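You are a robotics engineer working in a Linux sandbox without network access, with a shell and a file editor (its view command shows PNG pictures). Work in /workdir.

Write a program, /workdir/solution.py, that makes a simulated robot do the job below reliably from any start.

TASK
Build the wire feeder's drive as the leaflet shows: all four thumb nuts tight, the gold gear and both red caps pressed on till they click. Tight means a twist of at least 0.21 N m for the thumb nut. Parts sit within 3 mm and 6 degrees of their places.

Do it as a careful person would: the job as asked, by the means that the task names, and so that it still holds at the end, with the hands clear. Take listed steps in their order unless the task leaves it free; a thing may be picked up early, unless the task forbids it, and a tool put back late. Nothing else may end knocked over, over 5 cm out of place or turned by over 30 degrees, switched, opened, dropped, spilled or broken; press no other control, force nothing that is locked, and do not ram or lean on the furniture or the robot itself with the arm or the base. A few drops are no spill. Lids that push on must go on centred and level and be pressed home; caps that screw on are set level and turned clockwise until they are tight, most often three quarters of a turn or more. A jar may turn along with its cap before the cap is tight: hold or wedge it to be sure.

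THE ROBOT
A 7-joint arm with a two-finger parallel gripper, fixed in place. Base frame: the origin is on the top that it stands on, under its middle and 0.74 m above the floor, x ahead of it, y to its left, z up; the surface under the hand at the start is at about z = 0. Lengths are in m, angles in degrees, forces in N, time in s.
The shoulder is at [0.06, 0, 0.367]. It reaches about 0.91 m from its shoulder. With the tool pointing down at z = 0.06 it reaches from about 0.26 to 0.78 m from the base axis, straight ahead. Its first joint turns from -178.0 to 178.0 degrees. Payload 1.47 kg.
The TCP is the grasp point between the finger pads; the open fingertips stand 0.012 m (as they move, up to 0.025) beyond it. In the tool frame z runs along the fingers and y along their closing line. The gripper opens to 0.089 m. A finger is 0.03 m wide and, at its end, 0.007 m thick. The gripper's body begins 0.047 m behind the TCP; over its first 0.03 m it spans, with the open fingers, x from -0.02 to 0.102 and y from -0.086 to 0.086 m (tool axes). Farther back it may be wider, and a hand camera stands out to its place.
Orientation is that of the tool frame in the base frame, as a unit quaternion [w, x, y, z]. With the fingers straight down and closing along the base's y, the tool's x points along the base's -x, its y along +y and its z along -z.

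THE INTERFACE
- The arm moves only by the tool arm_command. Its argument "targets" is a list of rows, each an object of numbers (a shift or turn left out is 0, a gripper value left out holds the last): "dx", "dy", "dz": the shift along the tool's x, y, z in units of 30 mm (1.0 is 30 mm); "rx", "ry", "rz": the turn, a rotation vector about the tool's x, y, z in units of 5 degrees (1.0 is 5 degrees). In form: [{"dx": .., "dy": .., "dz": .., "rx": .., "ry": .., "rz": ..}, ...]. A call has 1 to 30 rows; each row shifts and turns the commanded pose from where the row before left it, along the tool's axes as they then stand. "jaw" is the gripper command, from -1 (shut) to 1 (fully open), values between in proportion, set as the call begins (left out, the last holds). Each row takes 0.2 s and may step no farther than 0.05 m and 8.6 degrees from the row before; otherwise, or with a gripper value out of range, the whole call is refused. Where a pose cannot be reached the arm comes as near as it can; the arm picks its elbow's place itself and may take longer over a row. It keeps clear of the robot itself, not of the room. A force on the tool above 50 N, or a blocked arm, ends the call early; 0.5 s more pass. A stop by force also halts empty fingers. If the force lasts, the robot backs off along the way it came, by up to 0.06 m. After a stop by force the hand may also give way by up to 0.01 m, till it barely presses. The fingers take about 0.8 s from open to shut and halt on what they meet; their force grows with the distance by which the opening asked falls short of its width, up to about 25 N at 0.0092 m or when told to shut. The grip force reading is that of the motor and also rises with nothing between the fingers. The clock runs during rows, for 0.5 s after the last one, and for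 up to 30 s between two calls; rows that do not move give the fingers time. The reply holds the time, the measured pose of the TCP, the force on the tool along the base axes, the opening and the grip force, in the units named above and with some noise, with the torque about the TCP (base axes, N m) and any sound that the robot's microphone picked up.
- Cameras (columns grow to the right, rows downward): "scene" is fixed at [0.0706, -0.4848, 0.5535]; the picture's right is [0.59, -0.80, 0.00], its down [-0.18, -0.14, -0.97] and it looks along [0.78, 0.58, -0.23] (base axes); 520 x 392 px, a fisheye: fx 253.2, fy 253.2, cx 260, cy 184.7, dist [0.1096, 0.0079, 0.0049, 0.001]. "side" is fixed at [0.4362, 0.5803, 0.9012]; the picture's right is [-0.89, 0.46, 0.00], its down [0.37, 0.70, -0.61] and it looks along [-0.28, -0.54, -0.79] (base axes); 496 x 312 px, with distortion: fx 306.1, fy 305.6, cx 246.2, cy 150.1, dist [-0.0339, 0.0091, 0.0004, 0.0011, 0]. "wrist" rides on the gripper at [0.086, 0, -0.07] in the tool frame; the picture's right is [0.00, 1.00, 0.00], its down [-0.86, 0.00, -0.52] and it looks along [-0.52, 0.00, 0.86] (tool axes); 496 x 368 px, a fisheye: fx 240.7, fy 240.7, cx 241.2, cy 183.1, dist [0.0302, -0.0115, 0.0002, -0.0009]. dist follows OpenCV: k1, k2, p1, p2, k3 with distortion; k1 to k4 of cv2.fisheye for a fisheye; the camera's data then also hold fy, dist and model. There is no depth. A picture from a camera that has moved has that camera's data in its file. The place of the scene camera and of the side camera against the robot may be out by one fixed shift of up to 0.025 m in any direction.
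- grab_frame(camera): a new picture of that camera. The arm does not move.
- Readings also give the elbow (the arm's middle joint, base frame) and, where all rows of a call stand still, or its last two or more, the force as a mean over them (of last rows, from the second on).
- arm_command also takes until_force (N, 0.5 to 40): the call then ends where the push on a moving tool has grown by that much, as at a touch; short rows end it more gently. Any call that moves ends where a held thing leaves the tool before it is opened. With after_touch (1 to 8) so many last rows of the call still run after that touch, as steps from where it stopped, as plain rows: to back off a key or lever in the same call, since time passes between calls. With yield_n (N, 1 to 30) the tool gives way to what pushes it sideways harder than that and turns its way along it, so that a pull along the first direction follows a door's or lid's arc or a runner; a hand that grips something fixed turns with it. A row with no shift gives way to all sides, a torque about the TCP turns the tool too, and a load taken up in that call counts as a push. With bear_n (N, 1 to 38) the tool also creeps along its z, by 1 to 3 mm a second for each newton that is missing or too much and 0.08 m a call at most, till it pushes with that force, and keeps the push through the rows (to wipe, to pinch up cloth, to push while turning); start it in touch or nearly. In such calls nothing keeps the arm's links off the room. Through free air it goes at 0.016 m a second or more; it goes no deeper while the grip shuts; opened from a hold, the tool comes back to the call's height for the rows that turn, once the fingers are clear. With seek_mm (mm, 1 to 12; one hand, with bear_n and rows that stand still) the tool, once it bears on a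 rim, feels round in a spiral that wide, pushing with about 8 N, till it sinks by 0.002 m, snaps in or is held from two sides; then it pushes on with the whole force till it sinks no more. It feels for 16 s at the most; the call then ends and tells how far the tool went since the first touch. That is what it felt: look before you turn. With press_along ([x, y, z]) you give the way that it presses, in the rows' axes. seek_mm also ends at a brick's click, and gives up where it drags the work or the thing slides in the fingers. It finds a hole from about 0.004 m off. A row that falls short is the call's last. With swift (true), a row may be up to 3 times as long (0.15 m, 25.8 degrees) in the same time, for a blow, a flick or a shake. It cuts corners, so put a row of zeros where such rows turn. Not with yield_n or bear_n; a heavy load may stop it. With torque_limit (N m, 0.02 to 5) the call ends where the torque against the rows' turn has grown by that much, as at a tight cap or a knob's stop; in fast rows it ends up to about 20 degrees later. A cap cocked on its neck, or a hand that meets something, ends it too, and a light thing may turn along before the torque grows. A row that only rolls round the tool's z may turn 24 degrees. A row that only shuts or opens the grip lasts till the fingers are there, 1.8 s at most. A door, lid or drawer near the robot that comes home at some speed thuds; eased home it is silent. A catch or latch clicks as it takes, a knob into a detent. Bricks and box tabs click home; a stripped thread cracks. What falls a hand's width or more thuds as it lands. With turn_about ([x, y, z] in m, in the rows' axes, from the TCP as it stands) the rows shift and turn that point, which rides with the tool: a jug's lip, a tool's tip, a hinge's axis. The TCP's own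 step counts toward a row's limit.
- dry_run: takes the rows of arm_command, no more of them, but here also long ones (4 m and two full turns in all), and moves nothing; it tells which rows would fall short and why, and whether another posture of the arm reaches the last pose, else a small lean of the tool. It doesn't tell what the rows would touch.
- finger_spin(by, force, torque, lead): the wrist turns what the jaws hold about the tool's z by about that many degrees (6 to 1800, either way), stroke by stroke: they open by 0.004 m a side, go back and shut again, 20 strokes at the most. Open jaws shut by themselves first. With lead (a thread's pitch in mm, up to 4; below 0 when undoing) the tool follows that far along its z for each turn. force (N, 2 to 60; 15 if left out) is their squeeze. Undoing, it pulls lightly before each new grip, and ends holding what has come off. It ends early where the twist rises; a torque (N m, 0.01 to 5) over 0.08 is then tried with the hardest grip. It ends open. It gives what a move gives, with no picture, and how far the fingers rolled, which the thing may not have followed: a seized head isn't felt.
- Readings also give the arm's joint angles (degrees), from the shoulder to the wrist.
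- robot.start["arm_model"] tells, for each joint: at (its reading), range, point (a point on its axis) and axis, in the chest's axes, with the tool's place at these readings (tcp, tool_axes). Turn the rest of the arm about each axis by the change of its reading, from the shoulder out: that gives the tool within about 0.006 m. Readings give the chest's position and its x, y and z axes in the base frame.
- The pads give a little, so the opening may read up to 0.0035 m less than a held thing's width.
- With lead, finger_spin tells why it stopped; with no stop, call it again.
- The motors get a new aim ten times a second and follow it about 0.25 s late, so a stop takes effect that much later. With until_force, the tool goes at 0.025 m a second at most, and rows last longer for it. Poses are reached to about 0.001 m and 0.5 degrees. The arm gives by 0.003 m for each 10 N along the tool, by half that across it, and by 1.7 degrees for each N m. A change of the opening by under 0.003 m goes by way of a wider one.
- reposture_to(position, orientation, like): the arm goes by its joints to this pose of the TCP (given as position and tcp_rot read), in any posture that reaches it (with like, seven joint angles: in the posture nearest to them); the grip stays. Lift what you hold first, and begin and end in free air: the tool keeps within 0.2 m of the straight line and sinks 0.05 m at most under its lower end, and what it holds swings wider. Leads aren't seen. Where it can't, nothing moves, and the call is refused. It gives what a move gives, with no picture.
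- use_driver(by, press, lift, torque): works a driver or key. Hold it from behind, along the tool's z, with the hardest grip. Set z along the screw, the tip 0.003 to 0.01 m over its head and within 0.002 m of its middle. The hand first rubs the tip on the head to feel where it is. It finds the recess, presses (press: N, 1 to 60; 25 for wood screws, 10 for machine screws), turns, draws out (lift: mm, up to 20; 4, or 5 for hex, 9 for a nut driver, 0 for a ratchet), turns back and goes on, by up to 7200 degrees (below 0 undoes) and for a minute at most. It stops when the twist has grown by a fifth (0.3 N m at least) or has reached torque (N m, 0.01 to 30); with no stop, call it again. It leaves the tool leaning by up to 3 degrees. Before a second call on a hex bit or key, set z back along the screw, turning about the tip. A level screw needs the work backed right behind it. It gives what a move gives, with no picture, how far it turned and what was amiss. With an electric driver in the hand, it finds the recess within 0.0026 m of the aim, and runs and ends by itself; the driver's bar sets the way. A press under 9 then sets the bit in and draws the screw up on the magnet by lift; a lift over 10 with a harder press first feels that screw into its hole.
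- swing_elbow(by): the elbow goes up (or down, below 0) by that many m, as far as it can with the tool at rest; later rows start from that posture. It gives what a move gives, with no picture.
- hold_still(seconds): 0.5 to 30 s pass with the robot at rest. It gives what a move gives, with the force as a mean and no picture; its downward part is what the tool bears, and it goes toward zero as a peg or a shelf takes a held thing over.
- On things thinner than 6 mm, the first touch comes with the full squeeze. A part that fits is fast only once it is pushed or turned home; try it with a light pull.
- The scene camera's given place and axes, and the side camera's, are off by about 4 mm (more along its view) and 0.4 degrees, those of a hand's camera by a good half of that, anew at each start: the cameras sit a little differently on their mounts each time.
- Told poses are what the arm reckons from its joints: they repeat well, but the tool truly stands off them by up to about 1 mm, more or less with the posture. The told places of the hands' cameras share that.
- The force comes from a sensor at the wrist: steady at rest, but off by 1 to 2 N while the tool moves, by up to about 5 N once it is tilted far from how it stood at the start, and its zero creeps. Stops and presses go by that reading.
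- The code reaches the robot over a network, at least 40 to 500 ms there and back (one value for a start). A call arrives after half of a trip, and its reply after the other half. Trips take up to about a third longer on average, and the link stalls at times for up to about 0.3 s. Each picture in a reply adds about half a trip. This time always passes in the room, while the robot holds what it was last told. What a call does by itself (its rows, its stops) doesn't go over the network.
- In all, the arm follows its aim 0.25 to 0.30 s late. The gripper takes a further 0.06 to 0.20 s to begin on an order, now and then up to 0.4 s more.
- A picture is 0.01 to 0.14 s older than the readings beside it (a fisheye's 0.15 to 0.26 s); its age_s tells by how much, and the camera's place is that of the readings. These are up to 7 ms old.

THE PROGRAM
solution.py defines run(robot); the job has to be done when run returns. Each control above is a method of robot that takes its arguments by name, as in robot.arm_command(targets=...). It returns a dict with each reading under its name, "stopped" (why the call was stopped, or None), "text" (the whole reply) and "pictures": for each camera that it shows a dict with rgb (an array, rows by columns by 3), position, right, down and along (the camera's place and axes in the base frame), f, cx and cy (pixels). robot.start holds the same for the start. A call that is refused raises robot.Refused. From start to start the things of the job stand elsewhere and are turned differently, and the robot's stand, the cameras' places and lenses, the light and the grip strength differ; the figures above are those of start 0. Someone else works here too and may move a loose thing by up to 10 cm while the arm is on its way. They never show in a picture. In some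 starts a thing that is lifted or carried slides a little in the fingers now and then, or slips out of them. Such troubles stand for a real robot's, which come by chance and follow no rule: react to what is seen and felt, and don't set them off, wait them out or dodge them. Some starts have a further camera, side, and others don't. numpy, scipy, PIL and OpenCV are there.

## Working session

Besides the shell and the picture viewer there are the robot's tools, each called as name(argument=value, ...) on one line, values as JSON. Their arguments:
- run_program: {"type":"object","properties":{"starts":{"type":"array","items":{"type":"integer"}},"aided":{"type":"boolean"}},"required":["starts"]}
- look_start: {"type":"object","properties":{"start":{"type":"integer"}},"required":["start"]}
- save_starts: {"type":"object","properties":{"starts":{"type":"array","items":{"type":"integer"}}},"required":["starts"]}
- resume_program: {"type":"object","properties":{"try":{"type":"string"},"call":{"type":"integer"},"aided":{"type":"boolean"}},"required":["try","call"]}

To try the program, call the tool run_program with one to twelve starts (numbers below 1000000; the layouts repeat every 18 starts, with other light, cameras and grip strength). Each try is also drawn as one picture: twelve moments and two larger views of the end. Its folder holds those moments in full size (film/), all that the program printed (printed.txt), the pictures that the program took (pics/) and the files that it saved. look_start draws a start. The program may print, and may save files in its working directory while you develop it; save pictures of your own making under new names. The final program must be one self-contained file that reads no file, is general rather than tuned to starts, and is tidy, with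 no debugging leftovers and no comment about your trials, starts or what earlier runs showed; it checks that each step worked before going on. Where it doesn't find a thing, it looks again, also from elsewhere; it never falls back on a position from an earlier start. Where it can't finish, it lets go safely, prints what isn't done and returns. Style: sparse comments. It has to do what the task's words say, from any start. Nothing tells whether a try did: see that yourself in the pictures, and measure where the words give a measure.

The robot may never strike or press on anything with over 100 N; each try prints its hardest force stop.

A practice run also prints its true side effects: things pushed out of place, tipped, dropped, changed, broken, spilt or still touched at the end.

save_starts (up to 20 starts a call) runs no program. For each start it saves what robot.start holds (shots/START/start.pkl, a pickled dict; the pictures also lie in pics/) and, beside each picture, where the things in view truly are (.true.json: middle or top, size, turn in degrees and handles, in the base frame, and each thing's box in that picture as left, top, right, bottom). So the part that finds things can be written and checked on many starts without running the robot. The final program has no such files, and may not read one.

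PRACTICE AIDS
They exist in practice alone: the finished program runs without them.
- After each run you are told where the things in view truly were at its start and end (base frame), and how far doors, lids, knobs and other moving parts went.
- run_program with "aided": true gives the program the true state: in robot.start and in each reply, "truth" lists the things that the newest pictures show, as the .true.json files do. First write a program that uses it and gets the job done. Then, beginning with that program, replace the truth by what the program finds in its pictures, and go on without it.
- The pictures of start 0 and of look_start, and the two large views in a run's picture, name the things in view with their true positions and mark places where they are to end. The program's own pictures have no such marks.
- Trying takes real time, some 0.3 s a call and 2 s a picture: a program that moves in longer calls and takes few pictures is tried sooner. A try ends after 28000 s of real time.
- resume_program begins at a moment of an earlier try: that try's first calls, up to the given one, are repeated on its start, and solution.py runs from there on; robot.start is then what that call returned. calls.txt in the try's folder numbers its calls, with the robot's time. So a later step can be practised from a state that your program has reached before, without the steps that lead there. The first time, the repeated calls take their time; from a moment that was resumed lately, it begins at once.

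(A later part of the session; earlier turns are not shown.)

```bash
cd /workdir && ls && wc -l src/*.py && cat build.sh && cat src/a_*.py src/b_*.py src/c_*.py
```

```text
build.sh
dev
mont.py
pics
runs
shots
solution.py
src
start0
  196 src/a_geometry.py
   97 src/b_parts.py
  139 src/c_body.py
  161 src/d_view.py
   91 src/e_scene.py
  191 src/f_find.py
  215 src/g_arm.py
   91 src/h_grip.py
  373 src/i_job.py
 1554 total
#!/bin/sh
# ./build.sh [final | extra-dev-file]
cd /workdir && cat src/[a-z]_*.py > dev/sol.py
if [ "$1" = final ]; then cp dev/sol.py solution.py; else cat dev/sol.py dev/trace.py $1 > solution.py; fi
"""Builds the wire feeder's drive. Lengths are in mm, angles in degrees, poses are 4x4 matrices."""
from dataclasses import dataclass, replace
from functools import cached_property, lru_cache
from heapq import heappop, heappush
from itertools import islice, product

import cv2
import numpy as np
from scipy.ndimage import maximum_filter1d
from scipy.spatial.transform import Rotation


# ---------------------------------------------------------------- geometry

def shift(x=0.0, y=0.0, z=0.0):
    pose = np.eye(4)
    pose[:3, 3] = x, y, z
    return pose


def turn(x=0.0, y=0.0, z=0.0):
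    pose = np.eye(4)
    pose[:3, :3] = cv2.Rodrigues(np.radians([x, y, z]))[0]
    return pose


def rotvec(pose):
    return Rotation.from_matrix(pose[:3, :3]).as_rotvec(degrees=True)


def apply(pose, points):
    return np.asarray(points, float) @ pose[:3, :3].T + pose[:3, 3]


def norm(vectors):
    return np.sqrt(np.square(vectors).sum(-1))


def wrap(angle):
    return (angle + 180) % 360 - 180


def atan(y, x):
    return np.degrees(np.arctan2(y, x))


def ramp(value, low, high):
    return np.clip((value - low) / (high - low), 0, 1)


def heading(pose):
    return atan(pose[1, 0], pose[0, 0])


def lean(pose):
    return np.degrees(np.arccos(np.clip(pose[2, 2], -1, 1)))


inv = np.linalg.inv
DOWN = turn(x=180)


def tool_pose(point, yaw, tilt=0.0):
    """The camera stands toward yaw from the TCP; a positive tilt lowers it."""
    return shift(*point) @ turn(z=yaw) @ turn(y=tilt) @ DOWN


def segment(a, b, step):
    length = norm(b - a)
    count = int(round(length / step))
    along = (np.arange(count)[:, None] + 0.5) / max(count, 1)
    return np.hstack([a + (b - a) * along, np.tile((b - a) / max(length, 1e-9), (count, 1))])


class Shape:
    """A union of boxes and rods, each a (pose, half sizes, is rod) triple."""

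    def __init__(self, solids=()):
        self.solids = list(solids)
        self.rims = {}

    def __add__(self, other):
        return Shape(self.solids + other.solids)

    def at(self, pose):
        return Shape((pose @ own, half, is_rod) for own, half, is_rod in self.solids)

    def grown(self, margin):
        return Shape((own, half + margin, is_rod) for own, half, is_rod in self.solids)

    def near(self, point, radius):
        return Shape(s for s, d in zip(self.solids, self.distances([point])[:, 0]) if d < radius)

    @cached_property
    def core(self):
        return self.grown(-0.2)

    @cached_property
    def arrays(self):
        return (np.array([s[0] for s in self.solids]).reshape(-1, 4, 4),
                np.array([s[1] for s in self.solids]).reshape(-1, 1, 3),
                np.array([s[2] for s in self.solids], bool).reshape(-1, 1))

    @cached_property
    def corners(self):
        angles = np.radians(np.arange(0, 360, 15))
        ring = np.array([(np.cos(a), np.sin(a), z) for a in angles for z in (-1, 1)])
        cube = np.array(list(product((-1, 1), repeat=3)))
        return [apply(own, (ring if is_rod else cube) * half) for own, half, is_rod in self.solids]

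    def local(self, points):
        poses = self.arrays[0]
        return (np.asarray(points, float)[None] - poses[:, None, :3, 3]) @ poses[:, :3, :3]

    def distances(self, points):
        _, half, is_rod = self.arrays
        local = self.local(points)
        over = np.abs(local) - half
        x = np.where(is_rod, np.hypot(local[..., 0], local[..., 1]) - half[..., 0], over[..., 0])
        y, z = np.where(is_rod, -1e3, over[..., 1]), over[..., 2]
        outside = np.sqrt(np.maximum(x, 0) ** 2 + np.maximum(y, 0) ** 2 + np.maximum(z, 0) ** 2)
        return outside + np.minimum(np.maximum(np.maximum(x, y), z), 0)

    def distance(self, points):
        return self.distances(points).min(0, initial=1e3)

    def depths(self, eye, points):
        """For each solid, the share of the way from the eye to each point at which it is met, or 9."""
        _, half, is_rod = self.arrays
        start = self.local([eye])
        way = self.local(points) - start + 1e-9
        a, b = (-half - start) / way, (half - start) / way
        enter, leave = np.minimum(a, b).max(2), np.maximum(a, b).min(2)
        square = (way[..., :2] ** 2).sum(2)
        middle = -(way[..., :2] * start[..., :2]).sum(2) / square
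        chord = np.sqrt(np.maximum(middle ** 2 - ((start[..., :2] ** 2).sum(2) - half[..., 0] ** 2) / square, 0))
        enter = np.where(is_rod, np.maximum(enter, middle - chord), enter)
        leave = np.where(is_rod, np.minimum(leave, middle + chord), leave)
        return np.where((enter <= leave) & (leave > 0) & ((chord > 0) | ~is_rod), enter, 9)

    @cached_property
    def is_bore(self):
        return self.arrays[1][:, 0, 2] <= 0

    def hides(self, eye, points):
        return (self.depths(eye, points)[~self.is_bore] < 1).any(0)

    def paint(self, eye, points):
        """Layers from which its looks can be mixed: the silhouette, the bore, the normals, the last solid."""
        depths = self.depths(eye, points)
        bores, solids = depths[self.is_bore], depths[~self.is_bore]
        depth = solids.min(0)
        spots = eye + (points - eye) * depth[:, None]
        normals = [(self.distance(spots + d) - self.distance(spots - d)) / 0.2 for d in 0.1 * np.eye(3)]
        whole = (depth < 9) & ((bores < 9).sum(0) < 2)
        body = whole & (bores > depth + 1e-4).all(0)
        return np.array([whole, whole & ~body, *body * np.vstack([normals, solids[-1] == depth])], np.float32)

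    def edges(self, step, eye=None):
        """Rows of point and tangent along all rims and, seen from eye, along the rods' flanks."""
        if step not in self.rims:
            rows = [np.zeros((0, 6))]
            for (own, half, is_rod), corners in zip(self.solids, self.corners):
                if is_rod:
                    a = np.linspace(0, 2 * np.pi, max(12, int(2 * np.pi * half[0] / step)), endpoint=False)
                    for z in {-half[2], half[2]}:
                        ring = apply(own, np.c_[half[0] * np.cos(a), half[0] * np.sin(a), z + 0 * a])
                        rows.append(np.hstack([ring, np.c_[-np.sin(a), np.cos(a)] @ own[:3, :2].T]))
                else:
                    rows += [segment(corners[i], corners[i + k], step)
                             for i in range(8) for k in (1, 2, 4) if not i & k]
            self.rims[step] = np.vstack(rows)
        rows = [self.rims[step]]
        for own, half, is_rod in self.solids:
            if is_rod and eye is not None and half[2] > step / 2:
                x, y, _ = (eye - own[:3, 3]) @ own[:3, :3]
                for a in np.arctan2(y, x) + np.arccos(half[0] / max(np.hypot(x, y), half[0])) * np.array([1, -1]):
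                    rows.append(segment(*apply(own, half * [(np.cos(a), np.sin(a), z) for z in (-1, 1)]), step))
        return np.vstack(rows)


def box(x0, x1, y0, y1, z0, z1):
    low, high = np.array([x0, y0, z0], float), np.array([x1, y1, z1], float)
    return Shape([(shift(*(low + high) / 2), np.abs(high - low) / 2, False)])


def rod(radius, z0, z1, x=0.0, y=0.0):
    return Shape([(shift(x, y, (z0 + z1) / 2), np.array([radius, radius, (z1 - z0) / 2]), True)])


def bore(radius, z0, z1):
    return rod(radius, z0, z0) + rod(radius, z1, z1)


def union(shapes):
    return sum(shapes, Shape())


# ---------------------------------------------------------------- the kit

@dataclass(eq=False)
class Kind:
    """A kind of part. Its origin is the foot of its bore or body, and it is gripped along its y."""
    name: str
    colour: str
    shape: Shape
    width: float
    tips: float             # height of the fingertips over the foot, when gripped
    travel: float           # how far it sinks from the first touch to its seat
    period: int = 0         # the turn after which it looks the same, 0 if round
    tipped: tuple = ()      # rotation vectors of the other ways in which it can lie
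    offset: float = 0.0     # where along its x it is gripped

    @cached_property
    def corners(self):
        return np.vstack(self.shape.corners)

    @cached_property
    def middle(self):
        return (self.corners.min(0) + self.corners.max(0)) / 2

    def resting(self, rotation):
        """The pose with that rotation which touches z = 0 and has its middle over the origin."""
        x, y, _ = apply(rotation, self.middle)
        return shift(-x, -y, -apply(rotation, self.corners)[:, 2].min()) @ rotation


@dataclass(eq=False)
class Thing:
    kind: Kind
    pose: np.ndarray
    score: float = 1.0
    lead: float = 0.0       # by how much the pictures so far favour it over other readings

    @property
    def shape(self):
        return self.kind.shape.at(self.pose)

    @property
    def middle(self):
        return apply(self.pose, self.kind.middle)

    @property
    def corners(self):
        return apply(self.pose, self.kind.corners)

    def matches(self, other):
        return (self.kind is other.kind and self.pose[:3, 2] @ other.pose[:3, 2] > 0.95
                and self.shape.distance(other.corners).max() < 7)


GUIDE = box(-12, 12, -7, 7, 0, 39.5) + (rod(4.4, 12, 18) + rod(3, 18, 24)).at(shift(z=32) @ turn(y=90))
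ON_SIDE, OTHER_SIDE, ON_BACK, ON_NOSE, ON_HEAD = (90, 0, 0), (-90, 0, 0), (0, -90, 0), (0, 68, 0), (180, 0, 0)
OUTLET = Kind("outlet guide", "yellow", GUIDE, 14, 22, 8, 360, (ON_SIDE, OTHER_SIDE, ON_BACK, ON_NOSE))
INLET = Kind("inlet guide", "blue", GUIDE, 14, 22, 8, 360, (ON_SIDE, OTHER_SIDE, ON_BACK, ON_NOSE))
MIDDLE = Kind("middle guide", "black", box(-10, 10, -7, 7, 0, 39.5), 14, 22, 8, 180, (ON_SIDE, ON_BACK))
DRIVE_GEAR = Kind("drive gear", "yellow", rod(19.7, 0, 12) + rod(9.9, 12, 24) + bore(5.4, 0, 24),
                  20, 14, 20, 0, ((120, 0, 0), ON_SIDE, ON_HEAD))
ROLL_GEAR = Kind("roll gear", "white", rod(19.7, 0, 12) + rod(16, 12, 16) + rod(11, 16, 28) + bore(5.3, 0, 28),
                 22, 18, 42, 0, ((119, 0, 0), ON_SIDE, ON_HEAD))
ARM = Kind("pressure arm", "green", box(-11, 63, -10, 10, 0, 16) + rod(5, 16, 38, 54) + bore(5.4, 0, 16),
           20, 4, 30, 360, (ON_SIDE, OTHER_SIDE, (0, -160, 0)), offset=4)
GROOVED_ROLL = Kind("grooved roll", "steel", rod(19.5, 0, 12) + bore(11.3, 0, 12), 39, 2.5, 26, 0, (ON_SIDE,))
NUT = Kind("thumb nut", "yellow", rod(14.2, 4.5, 17) + rod(8.5, 0, 4.5) + bore(4.3, 0, 17),
           29, 3.5, 14, 0, (ON_SIDE, ON_HEAD))
PRESSURE_ROLL = Kind("pressure roll", "black", rod(19.5, 0, 12) + bore(5.4, 0, 12),
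                     39, 2.5, 22, 0, (ON_SIDE,), offset=6)
CAP = Kind("red cap", "red", rod(8.8, 0, 13.2) + rod(7.2, 13.2, 15.4) + rod(5, 0, 0),
           18, 3.5, 10, 0, (ON_SIDE, ON_HEAD))
KINDS = (OUTLET, INLET, MIDDLE, DRIVE_GEAR, ROLL_GEAR, ARM, GROOVED_ROLL, NUT, PRESSURE_ROLL, CAP)

# The plate's origin is the top of its middle pocket; x runs with the wire, y toward the motor.
PLATE_HEIGHT = 46
POCKETS = union(box(x - half, x + half, -7.5, 7.5, 0, 0) for x, half in ((-78, 12.5), (0, 10.5), (78, 12.5)))
STUDS = rod(5, 0, 20, 0, -41.3) + union(
    rod(5, 0, 28, 34 * s, -20) + rod(4, 28, 42, 34 * s, -20) + rod(5, 0, 16, 84 * s, 40) + rod(4, 16, 30, 84 * s, 40)
    + rod(3, 0, 11, 48.3 * s, 40.5) + rod(3, 0, 11, 58.3 * s, 15.25) for s in (-1, 1))
PLATE = box(-104.8, 104.8, -71.7, 61.7, 0, 0) + POCKETS + STUDS
HOUSING = (box(-105, 105, -72, 62, -12, 0) + box(-92, 92, -60, 50, -PLATE_HEIGHT, -12)
           + box(-114, 114, -12, 12, -PLATE_HEIGHT, 8 - PLATE_HEIGHT)
           + rod(21, 50, 126).at(shift(z=-24) @ turn(x=-90)))
LEAFLET = box(-212, 212, 0, 2, 0, 308).at(turn(x=-28))

STEPS = (
    [(OUTLET, shift(78, 0, -8) @ turn(z=180)), (MIDDLE, shift(0, 0, -8)), (INLET, shift(-78, 0, -8)),
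     (DRIVE_GEAR, shift(0, -41.3, 0))]
    + [(ROLL_GEAR, shift(34 * s, -20, 0)) for s in (-1, 1)]
    + [(ARM, shift(84 * s, 40, 0) @ turn(z=atan(-20, -50 * s))) for s in (-1, 1)]
    + [(GROOVED_ROLL, shift(34 * s, -20, 16)) for s in (-1, 1)]
    + [(NUT, shift(34 * s, -20, 28)) for s in (-1, 1)]
    + [(NUT, shift(84 * s, 40, 16)) for s in (-1, 1)]
    + [(PRESSURE_ROLL, shift(34 * s, 20, 16)) for s in (-1, 1)]
    + [(CAP, shift(34 * s, 20, 28)) for s in (-1, 1)])


# ---------------------------------------------------------------- the robot's body

OPEN, ALOFT = 88.8, 205
SHOULDER, CAMERA = np.array([60.0, 0, 367]), np.array([86.0, 0, -70])
AXES = np.eye(3)[[2, 1, 2, 1, 2, 1, 2]]
LINKS = np.array([[0, 0, 0], [0, 0, 0], [52.5, 0, 293], [-77.5, 0, 342.5], [0, 0, 0], [-76, 0, 246.8], [0, 0, 0]])
LIMITS = np.array([[-168, 168], [-110, 112], [-168, 168], [44, 179], [-168, 168], [-92, 170], [-168, 168.0]])
RANGES = {0: (255, 999), 1: (0, 480), -1: (200, 480)}   # how far from the first joint each side is used
STAND = (box(-150, 141, -128, 215, 70, 104) + rod(116, 0, 70) + rod(66, 104, 430, 60)
         + rod(40, 104, 1000, -105, 175))


def tip(gap):
    """How far the fingertips stand beyond the TCP."""
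    return np.sqrt(55 ** 2 - (35.465 - (OPEN - gap) / 2) ** 2) - 30.04


def gripper(gap):
    end, inner = tip(gap), gap / 2
    finger = (box(-15, 15, inner, inner + 7.3, end - 17, end) + box(-15, 15, inner, inner + 12.5, end - 40, end - 17)
              + box(-16, 16, inner, inner + 20, end - 54, end - 40)
              + box(-18, 18, inner + 2, inner + 43, -80, end - 54))
    return finger + finger.at(turn(z=180)) + box(-27, 27, -56, 56, -90, -47)


@lru_cache
def hand_points(gap):
    """Points on the hand's surface, in the tool frame."""
    fingers = gripper(gap)
    rest = (rod(44, -150, -90) + rod(44, -200, -150) + box(-62, -30, -25, 25, -135, -90)
            + box(72, 116, -22, 22, -107, -63) + box(35, 90, -15, 15, -135, -95))
    points = fingers.edges(4)[:, :3]
    return np.vstack([points[points[:, 2] > tip(gap) - 41], fingers.edges(14)[:, :3], *fingers.corners,
                      rest.edges(20)[:, :3], *rest.corners[2:]])


def room(poses, gap, obstacles, load=None):
    """The least distance of the hand and its load from the obstacles, less an allowance for all but the fingers."""
    points = hand_points(round(gap))
    allowance = 6 * ramp(tip(gap) - points[:, 2], 30, 70)
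    if load:
        carried = load.shape.edges(8)[:, :3]
        points, allowance = np.vstack([points, carried]), np.r_[allowance, np.full(len(carried), 2)]
    return min((obstacles.near(pose[:3, 3], 230).distance(apply(pose, points)) - allowance).min() for pose in poses)


def azimuth(point):
    return atan(point[1] - SHOULDER[1], point[0] - SHOULDER[0])


def radius(point):
    return norm(point[:2] - SHOULDER[:2])


def polar(bearing, distance, height, twist=0.0, roll=0.0, tilt=0.0):
    """A tool pose round the first joint; at twist 0 the camera stands outward."""
    return (shift(*SHOULDER[:2]) @ turn(z=bearing) @ shift(distance, 0, height)
            @ turn(roll, tilt) @ turn(z=twist) @ DOWN)


def unpolar(pose):
    bearing = azimuth(pose[:3, 3])
    local = turn(z=-bearing) @ pose @ DOWN
    axis = np.array([-local[1, 2], local[0, 2]])
    leaning = axis / max(norm(axis), 1e-9) * atan(norm(axis), local[2, 2])
    return np.array([bearing, radius(pose[:3, 3]), pose[2, 3], heading(turn(*-leaning) @ local), *leaning])


def sweep(*corners):
    """Polar coordinates, one row of the arm apart, that lead from the first corner through the others."""
    way = []
    for start, end in zip(corners, corners[1:]):
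        change = end - start
        length = norm(change[:3] * [np.radians(max(start[1], end[1])), 1, 1])
        leaning = np.radians(max(norm(start[4:]), norm(end[4:])))
        turning = np.hypot(change[0] + change[3], norm(change[4:]) + leaning * abs(change[0]))
        way += list(np.linspace(start, end, 1 + int(np.ceil(max(length / 46, turning / 7.5) - 1e-3)))[1:])
    return way


def chain(joints):
    """The tool's pose, and each joint's place and axis."""
    pose, places, axes = shift(*SHOULDER), [], []
    for angle, axis, link in zip(joints, AXES, LINKS):
        places.append(pose[:3, 3])
        axes.append(pose[:3, :3] @ axis)
        pose = pose @ turn(*angle * axis) @ shift(*link)
    return pose @ turn(z=180), np.array(places), np.array(axes)


def track(joints, poses):
    """The joint angles with which the arm would follow the poses, or None where it can't."""
    path = [np.array(joints, float)]
    for goal in poses:
        joints = path[-1]
        for _ in range(20):
            pose, places, axes = chain(joints)
            error = np.r_[(goal - pose)[:3, 3] / 300, cv2.Rodrigues(goal[:3, :3] @ pose[:3, :3].T)[0][:, 0]]
            if norm(error) < 0.003:
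                break
            jacobian = np.hstack([np.cross(axes, pose[:3, 3] - places) / 300, axes])
            change = np.degrees(jacobian @ np.linalg.solve(jacobian.T @ jacobian + 2e-4 * np.eye(6), error))
            joints = joints + change / max(1, np.abs(change).max() / 20)
        low, high = np.minimum(LIMITS[:, 0], path[0] - 2), np.maximum(LIMITS[:, 1], path[0] + 2)
        if norm(error) >= 0.003 or (joints < low).any() or (joints > high).any():
            return None
        path.append(joints)
    return path


def gate(side, bearing, twist=0.0):
    """The pose and joints at which the arm takes up a posture.

    Side 0 has the elbow up. Sides 1 and -1 have it to the left or right, with the wrist
    turned over, which reaches close to the stand.
    """
    if side:
        pose = polar(bearing, 330, 255, twist)
        joints = [bearing + 66 * side, 63, -103 * side, 129, -119 * side, -82, 116 * side - twist]
    else:
        pose, joints = polar(bearing, 270, ALOFT, twist), [bearing, -26, 0, 165, 0, 41, -twist]
    path = track(np.clip(joints, *LIMITS.T), [pose])
    return pose, path and path[-1]


def strain(side, joints):
    """Above zero where the joints have strayed from a side's posture."""
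    if side:
        return max(abs(joints[4] + 95 * side) - 47, joints[5] + 20, 15 - joints[1])
    return abs(joints[4]) - 75


def arm_room(joints, obstacles):
    """The least distance of the arm's links from the obstacles."""
    _, places, _ = chain(joints)
    elbow, wrist = places[3], places[4]
    return obstacles.distance(np.vstack([np.linspace(elbow, wrist, 6), 0.3 * SHOULDER + 0.7 * elbow])).min() - 58
```

```bash
cd /workdir && cat src/d_*.py src/e_*.py
```

```text
# ---------------------------------------------------------------- pictures

def blur(image, sigma):
    return cv2.GaussianBlur(image.astype(np.float32), (0, 0), sigma)


def disc(size):
    return cv2.getStructuringElement(cv2.MORPH_ELLIPSE, (2 * int(round(size)) + 1,) * 2)


def sample(image, pixels):
    pixels = np.asarray(pixels, np.float32)
    if pixels.ndim == 2:
        return cv2.remap(image, pixels[None], None, cv2.INTER_LINEAR)[0]
    return cv2.remap(image, pixels, None, cv2.INTER_LINEAR)


class View:
    """A picture of the wrist camera; mount corrects the camera's told pose."""

    def __init__(self, picture, tool, gap, mount):
        self.rgb = np.asarray(picture["rgb"])
        self.focal = np.array([picture["f"], picture.get("fy", picture["f"])])
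        self.centre = np.array([picture["cx"], picture["cy"]])
        self.distortion = np.r_[np.asarray(picture["dist"])[3::-1], 1]
        left, _, right = np.linalg.svd(np.array([picture["right"], picture["down"], picture["along"]]).T)
        self.told = shift(*1000 * np.asarray(picture["position"]))
        self.told[:3, :3] = left @ right
        self.tool, self.mount = tool, mount
        self.hand = gripper(gap).at(tool)
        self.smooth = blur(self.rgb, 0.7)
        self.log = np.log(self.smooth + 10)
        red, green, blue = np.moveaxis(self.log, 2, 0)
        self.tint = np.dstack([red - blue, green - (red + blue) / 2, (red + green + blue) / 3])
        self.pixels = np.dstack(np.meshgrid(np.arange(self.rgb.shape[1]), np.arange(self.rgb.shape[0])))
        self.lit = (norm((self.pixels - self.centre) / self.focal) < 0.98).astype(np.float32)

    @property
    def pose(self):
        return self.told @ self.mount

    @property
    def eye(self):
        return self.pose[:3, 3]

    def lens(self, points):
        off_axis = np.hypot(points[..., 0], points[..., 1]) + 1e-9
        angle = np.arctan2(off_axis, points[..., 2])
        bent = angle * np.polyval(self.distortion, np.minimum(angle, 1.5) ** 2)
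        return points[..., :2] * (bent / off_axis)[..., None] * self.focal + self.centre

    def project(self, points):
        return self.lens(apply(inv(self.pose), points))

    def rays(self, pixels):
        flat = (pixels - self.centre) / self.focal
        angle = bent = norm(flat)[..., None] + 1e-9
        for _ in range(4):
            angle = bent / np.polyval(self.distortion, angle ** 2)
        return np.concatenate([flat * np.sin(angle) / bent, np.cos(angle)], -1) @ self.pose[:3, :3].T

    def unblocked(self, shape):
        """A mask of the pixels that see past the hand and the shape."""
        coarse = self.pixels[::3, ::3] + 1
        far = self.eye + 3000 * self.rays(coarse).reshape(-1, 3)
        hidden = (self.hand + shape).hides(self.eye, far).reshape(coarse.shape[:2])
        hidden = np.kron(hidden, np.ones((3, 3), np.uint8))[:self.lit.shape[0], :self.lit.shape[1]]
        return self.lit * (cv2.dilate(hidden, disc(1)) == 0)

    def outline(self, shape, pose, screen, spacing=4.0):
        """The shape's edges, in its own frame, that this picture shows past the screen."""
        eye = apply(inv(pose), self.eye)
        step = 2 ** round(np.log2(spacing * norm(eye) / self.focal[0]))
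        edges = shape.edges(step, eye)
        edges = edges[~shape.core.hides(eye, edges[:, :3])]
        points = apply(pose, edges[:, :3])
        return edges[(sample(self.lit, self.project(points)) > 0.99) & ~(self.hand + screen).hides(self.eye, points)]

    def trace(self, edges, to_camera, reach):
        """Looks across each edge for the picture's own: its pixel, normal and a weight."""
        pixels = self.lens(apply(to_camera, edges[:, :3]))
        along = self.lens(apply(to_camera, edges[:, :3] + 0.1 * edges[:, 3:])) - pixels
        along /= norm(along)[:, None] + 1e-9
        normals = along[:, ::-1] * [-1, 1]
        offsets = np.arange(-reach - 1, reach + 1.1, 0.5)
        line = pixels[:, None] + normals[:, None] * offsets[:, None]
        profile = sum(sample(self.smooth, line + k * along[:, None]) for k in (-1, 0, 1)) / 3
        slope = norm(profile[:, 2:] - profile[:, :-2]) / (profile.mean((1, 2))[:, None] + 25)
        before, here, after = slope[:, :-2], slope[:, 1:-1], slope[:, 2:]
        peaks = here * (here >= before) * (here >= after)
        best = np.arange(len(peaks)), (peaks * np.exp(-(offsets[2:-2] / reach) ** 2)).argmax(1)
        fine = 0.25 * (before - after)[best] / np.minimum((before - 2 * here + after)[best], -1e-6)
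        found = pixels + normals * (offsets[2:-2][best[1]] + np.clip(fine, -0.25, 0.25))[:, None]
        return found, normals, ramp(peaks[best], 0.025, 0.09)


def fit(views, shape, model, spread, reaches, screen=Shape()):
    """Fits a shape's edges. model(x, view) is its pose in the view's camera; x is near zero, within spread.

    Returns x and the share of the edges that the pictures confirm.
    """
    spread = np.asarray(spread, float)
    x, support = np.zeros(len(spread)), 0.0
    for reach in reaches:
        traces = []
        for view in views:
            edges = view.outline(shape, view.pose @ model(x, view), screen)
            if len(edges):
                traces.append((view, edges[:, :3], *view.trace(edges, model(x, view), reach)))
        if sum(len(t[1]) for t in traces) < 10:
            return x, 0.0

        def misfit(values):
            return np.concatenate([((view.lens(apply(model(values, view), points)) - found) * normals).sum(1)
                                   for view, points, found, normals, _ in traces])

        strength, error = np.concatenate([t[4] for t in traces]), misfit(x)
        slopes = np.array([misfit(x + 0.01 * unit) - error for unit in np.eye(len(x))]).T / 0.01
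        for scale in (reach, reach / 2, reach / 4, reach / 4):
            weighted = slopes.T * strength / (1 + (error / scale) ** 2)
            change = -np.linalg.solve(weighted @ slopes + np.diag(spread ** -2), weighted @ error + x / spread ** 2)
            x, error = x + change, error + slopes @ change
        support = np.mean(strength * ramp(np.abs(error), 1.5, 0.5))
    return x, support


def fit_flat(views, shape, pose, reaches, screen=Shape(), spread=(10, 10, 10)):
    """Fits a shape that may slide and turn on a level surface."""
    def slid(x):
        return shift(*pose[:2, 3] + x[:2]) @ turn(z=x[2]) @ shift(*-pose[:2, 3]) @ pose

    x, support = fit(views, shape, lambda x, view: inv(view.pose) @ slid(x), spread, reaches, screen)
    return slid(x), support


class Grid:
    """A square, level grid of points."""

    def __init__(self, centre, half, cell):
        self.cell, self.count = cell, int(half / cell)
        self.corner = np.asarray(centre[:2]) - self.count * cell
        steps = np.arange(2 * self.count + 1) * cell
        x, y = np.meshgrid(self.corner[0] + steps, self.corner[1] + steps)
        self.height = centre[2]
        self.points = np.dstack([x, y, np.full(x.shape, self.height)])

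    def cells(self, points, eye):
        """Where the points appear on the grid from the eye, as column and row."""
        flat = eye[:2] + (points[:, :2] - eye[:2]) * (eye[2] - self.height) / (eye[2] - points[:, 2:])
        return (flat - self.corner) / self.cell

    def blend(self, views, layers, masks):
        """The mean of the views' layers on the grid, favouring steep views, and its weight."""
        total = weights = 0
        for view, layer, mask in zip(views, layers, masks):
            pixels = view.project(self.points)
            weight = (sample(mask, pixels) > 0.99) * ((view.eye[2] - self.height) / norm(self.points - view.eye)) ** 6
            total, weights = total + (sample(layer, pixels).T * weight.T).T, weights + weight
        return (total.T / (weights.T + 1e-6)).T.astype(np.float32), weights


# ---------------------------------------------------------------- the bench

def bench_tint(views):
    """The bench is the bluest large surface in reach."""
    tints = np.vstack([view.tint[view.unblocked(STAND) > 0][::20] for view in views])
    tint = np.median(tints[tints[:, 0] < np.percentile(tints[:, 0], 20)], 0)
    for _ in range(5):
        tint = tints[(np.abs(tints - tint) < [0.08, 0.03, 0.6]).all(1)].mean(0)
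    return tint


def against_bench(view, tint, mask):
    """Each pixel's tint less that of the bench round it."""
    small, usable = view.tint[::4, ::4], mask[::4, ::4]
    ground = tint
    for tolerance in ([0.09, 0.03, 0.7], [0.06, 0.02, 0.4], [0.05, 0.02, 0.3]):
        weight = usable * (np.abs(small - ground) < tolerance).all(2)
        ground = (blur(small * weight[..., None], 7) + 0.002 * tint) / (blur(weight, 7) + 0.002)[..., None]
    return view.tint - cv2.resize(ground.astype(np.float32), view.tint.shape[1::-1])


def unlike_bench(difference):
    warm, green, light = np.moveaxis(difference, 2, 0)
    return np.maximum.reduce([ramp(warm - 1.5 * np.minimum(green, 0), 0.05, 0.14), ramp(np.abs(green), 0.04, 0.1),
                              ramp(-warm, 0.15, 0.3), ramp(light, 0.2, 0.4)])


def best_match(grid, layer, patches):
    """The pose on the grid at which weighted rectangles (x0, x1, y0, y1, weight) gather the most of the layer."""
    around = Grid((0, 0, 0), 1.3 * np.abs(np.array(patches)[:, :4]).max(), grid.cell).points
    best = -np.inf, None
    for yaw in range(0, 360, 4):
        x, y, _ = np.moveaxis(apply(turn(z=-yaw), around), 2, 0)
        areas = [((x > x0) & (x < x1) & (y > y0) & (y < y1), weight) for x0, x1, y0, y1, weight in patches]
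        kernel = sum(area * weight / area.sum() for area, weight in areas)
        _, score, _, (column, row) = cv2.minMaxLoc(cv2.filter2D(layer, -1, kernel, borderType=cv2.BORDER_CONSTANT))
        if score > best[0]:
            best = score, shift(*grid.points[row, column]) @ turn(z=yaw)
    return best


class Bench:
    """The bench and what stays put on it: the plate, the leaflet and other tall things."""

    def __init__(self, views):
        self.tint = bench_tint(views)
        masks = [view.unblocked(STAND.grown(5)) for view in views]
        differences = [against_bench(view, self.tint, mask) for view, mask in zip(views, masks)]
        unlike = [unlike_bench(difference) for difference in differences]
        grid = self.grid = Grid((*SHOULDER[:2], 0), 1100, 5)
        covered, weight = grid.blend(views, unlike, masks)
        bare = cv2.morphologyEx(np.uint8((covered < 0.7) & (weight > 0)), cv2.MORPH_OPEN, disc(4))
        _, labels, stats, _ = cv2.connectedComponentsWithStats(bare)
        hull = cv2.convexHull(cv2.findNonZero(np.uint8(labels == 1 + stats[1:, cv2.CC_STAT_AREA].argmax())))
        top = cv2.fillConvexPoly(np.zeros_like(bare), hull, 1)
        self.margins = grid.cell * cv2.distanceTransform(top, cv2.DIST_L2, 3)
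        self.spots = grid.points[::4, ::4][grid.cell * cv2.distanceTransform(bare * top, cv2.DIST_L2, 3)[::4, ::4] > 35]

        raised = Grid((*SHOULDER[:2], PLATE_HEIGHT), 1100, 5)
        bright, _ = raised.blend(views, [np.clip(d[..., 2], -0.4, 0.25) for d in differences], masks)
        _, plate = best_match(raised, np.where(top, bright, 0.15), [
            (-105, 105, -72, 62, 1), (-125, -105, -72, 62, -0.25), (105, 125, -72, 62, -0.25),
            (-105, 105, -92, -72, -0.25), (-105, 105, 62, 82, -0.25), (-18, 18, 65, 120, -0.1)])
        self.plate, self.plate_support = fit_flat(views, PLATE, plate, (6, 4, 3, 2), STAND)

        covered, _ = grid.blend(views, unlike, [view.unblocked(STAND + self.housing.grown(5)) for view in views])
        _, leaflet = best_match(grid, np.where(top, covered, 0.5), [
            (-212, 212, 0, 50, 1), (-212, 212, -30, 0, -0.6), (-290, -230, -10, 30, -0.2), (230, 290, -10, 30, -0.2)])
        self.leaflet, self.leaflet_support = fit_flat(views, LEAFLET, leaflet, (20, 12, 8, 5, 3), STAND, (40, 40, 10))

        self.tall = LEAFLET.at(self.leaflet) + box(-212, 212, 60, 280, 0, 110).at(self.leaflet)
        covered, _ = grid.blend(views, unlike, [view.unblocked(self.fixed.grown(12)) for view in views])
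        depth = grid.cell * cv2.distanceTransform(np.uint8((covered > 0.85) & (self.margins > 15)), cv2.DIST_L2, 5)
        while depth.max() > 45:
            point, size = grid.points[np.unravel_index(depth.argmax(), depth.shape)], depth.max()
            self.tall += rod(size + 14, 0, 60, *point[:2]) + rod(size, 60, 160, *point[:2])
            depth[norm(grid.points - point) + depth < size + 25] = 0

    @property
    def housing(self):
        return (HOUSING + STUDS).at(self.plate)

    @property
    def fixed(self):
        return STAND + self.housing + self.tall

    def margin(self, points):
        """How far the points lie inside the bench's edge."""
        return sample(self.margins, (np.asarray(points)[..., :2] - self.grid.corner) / self.grid.cell)
```

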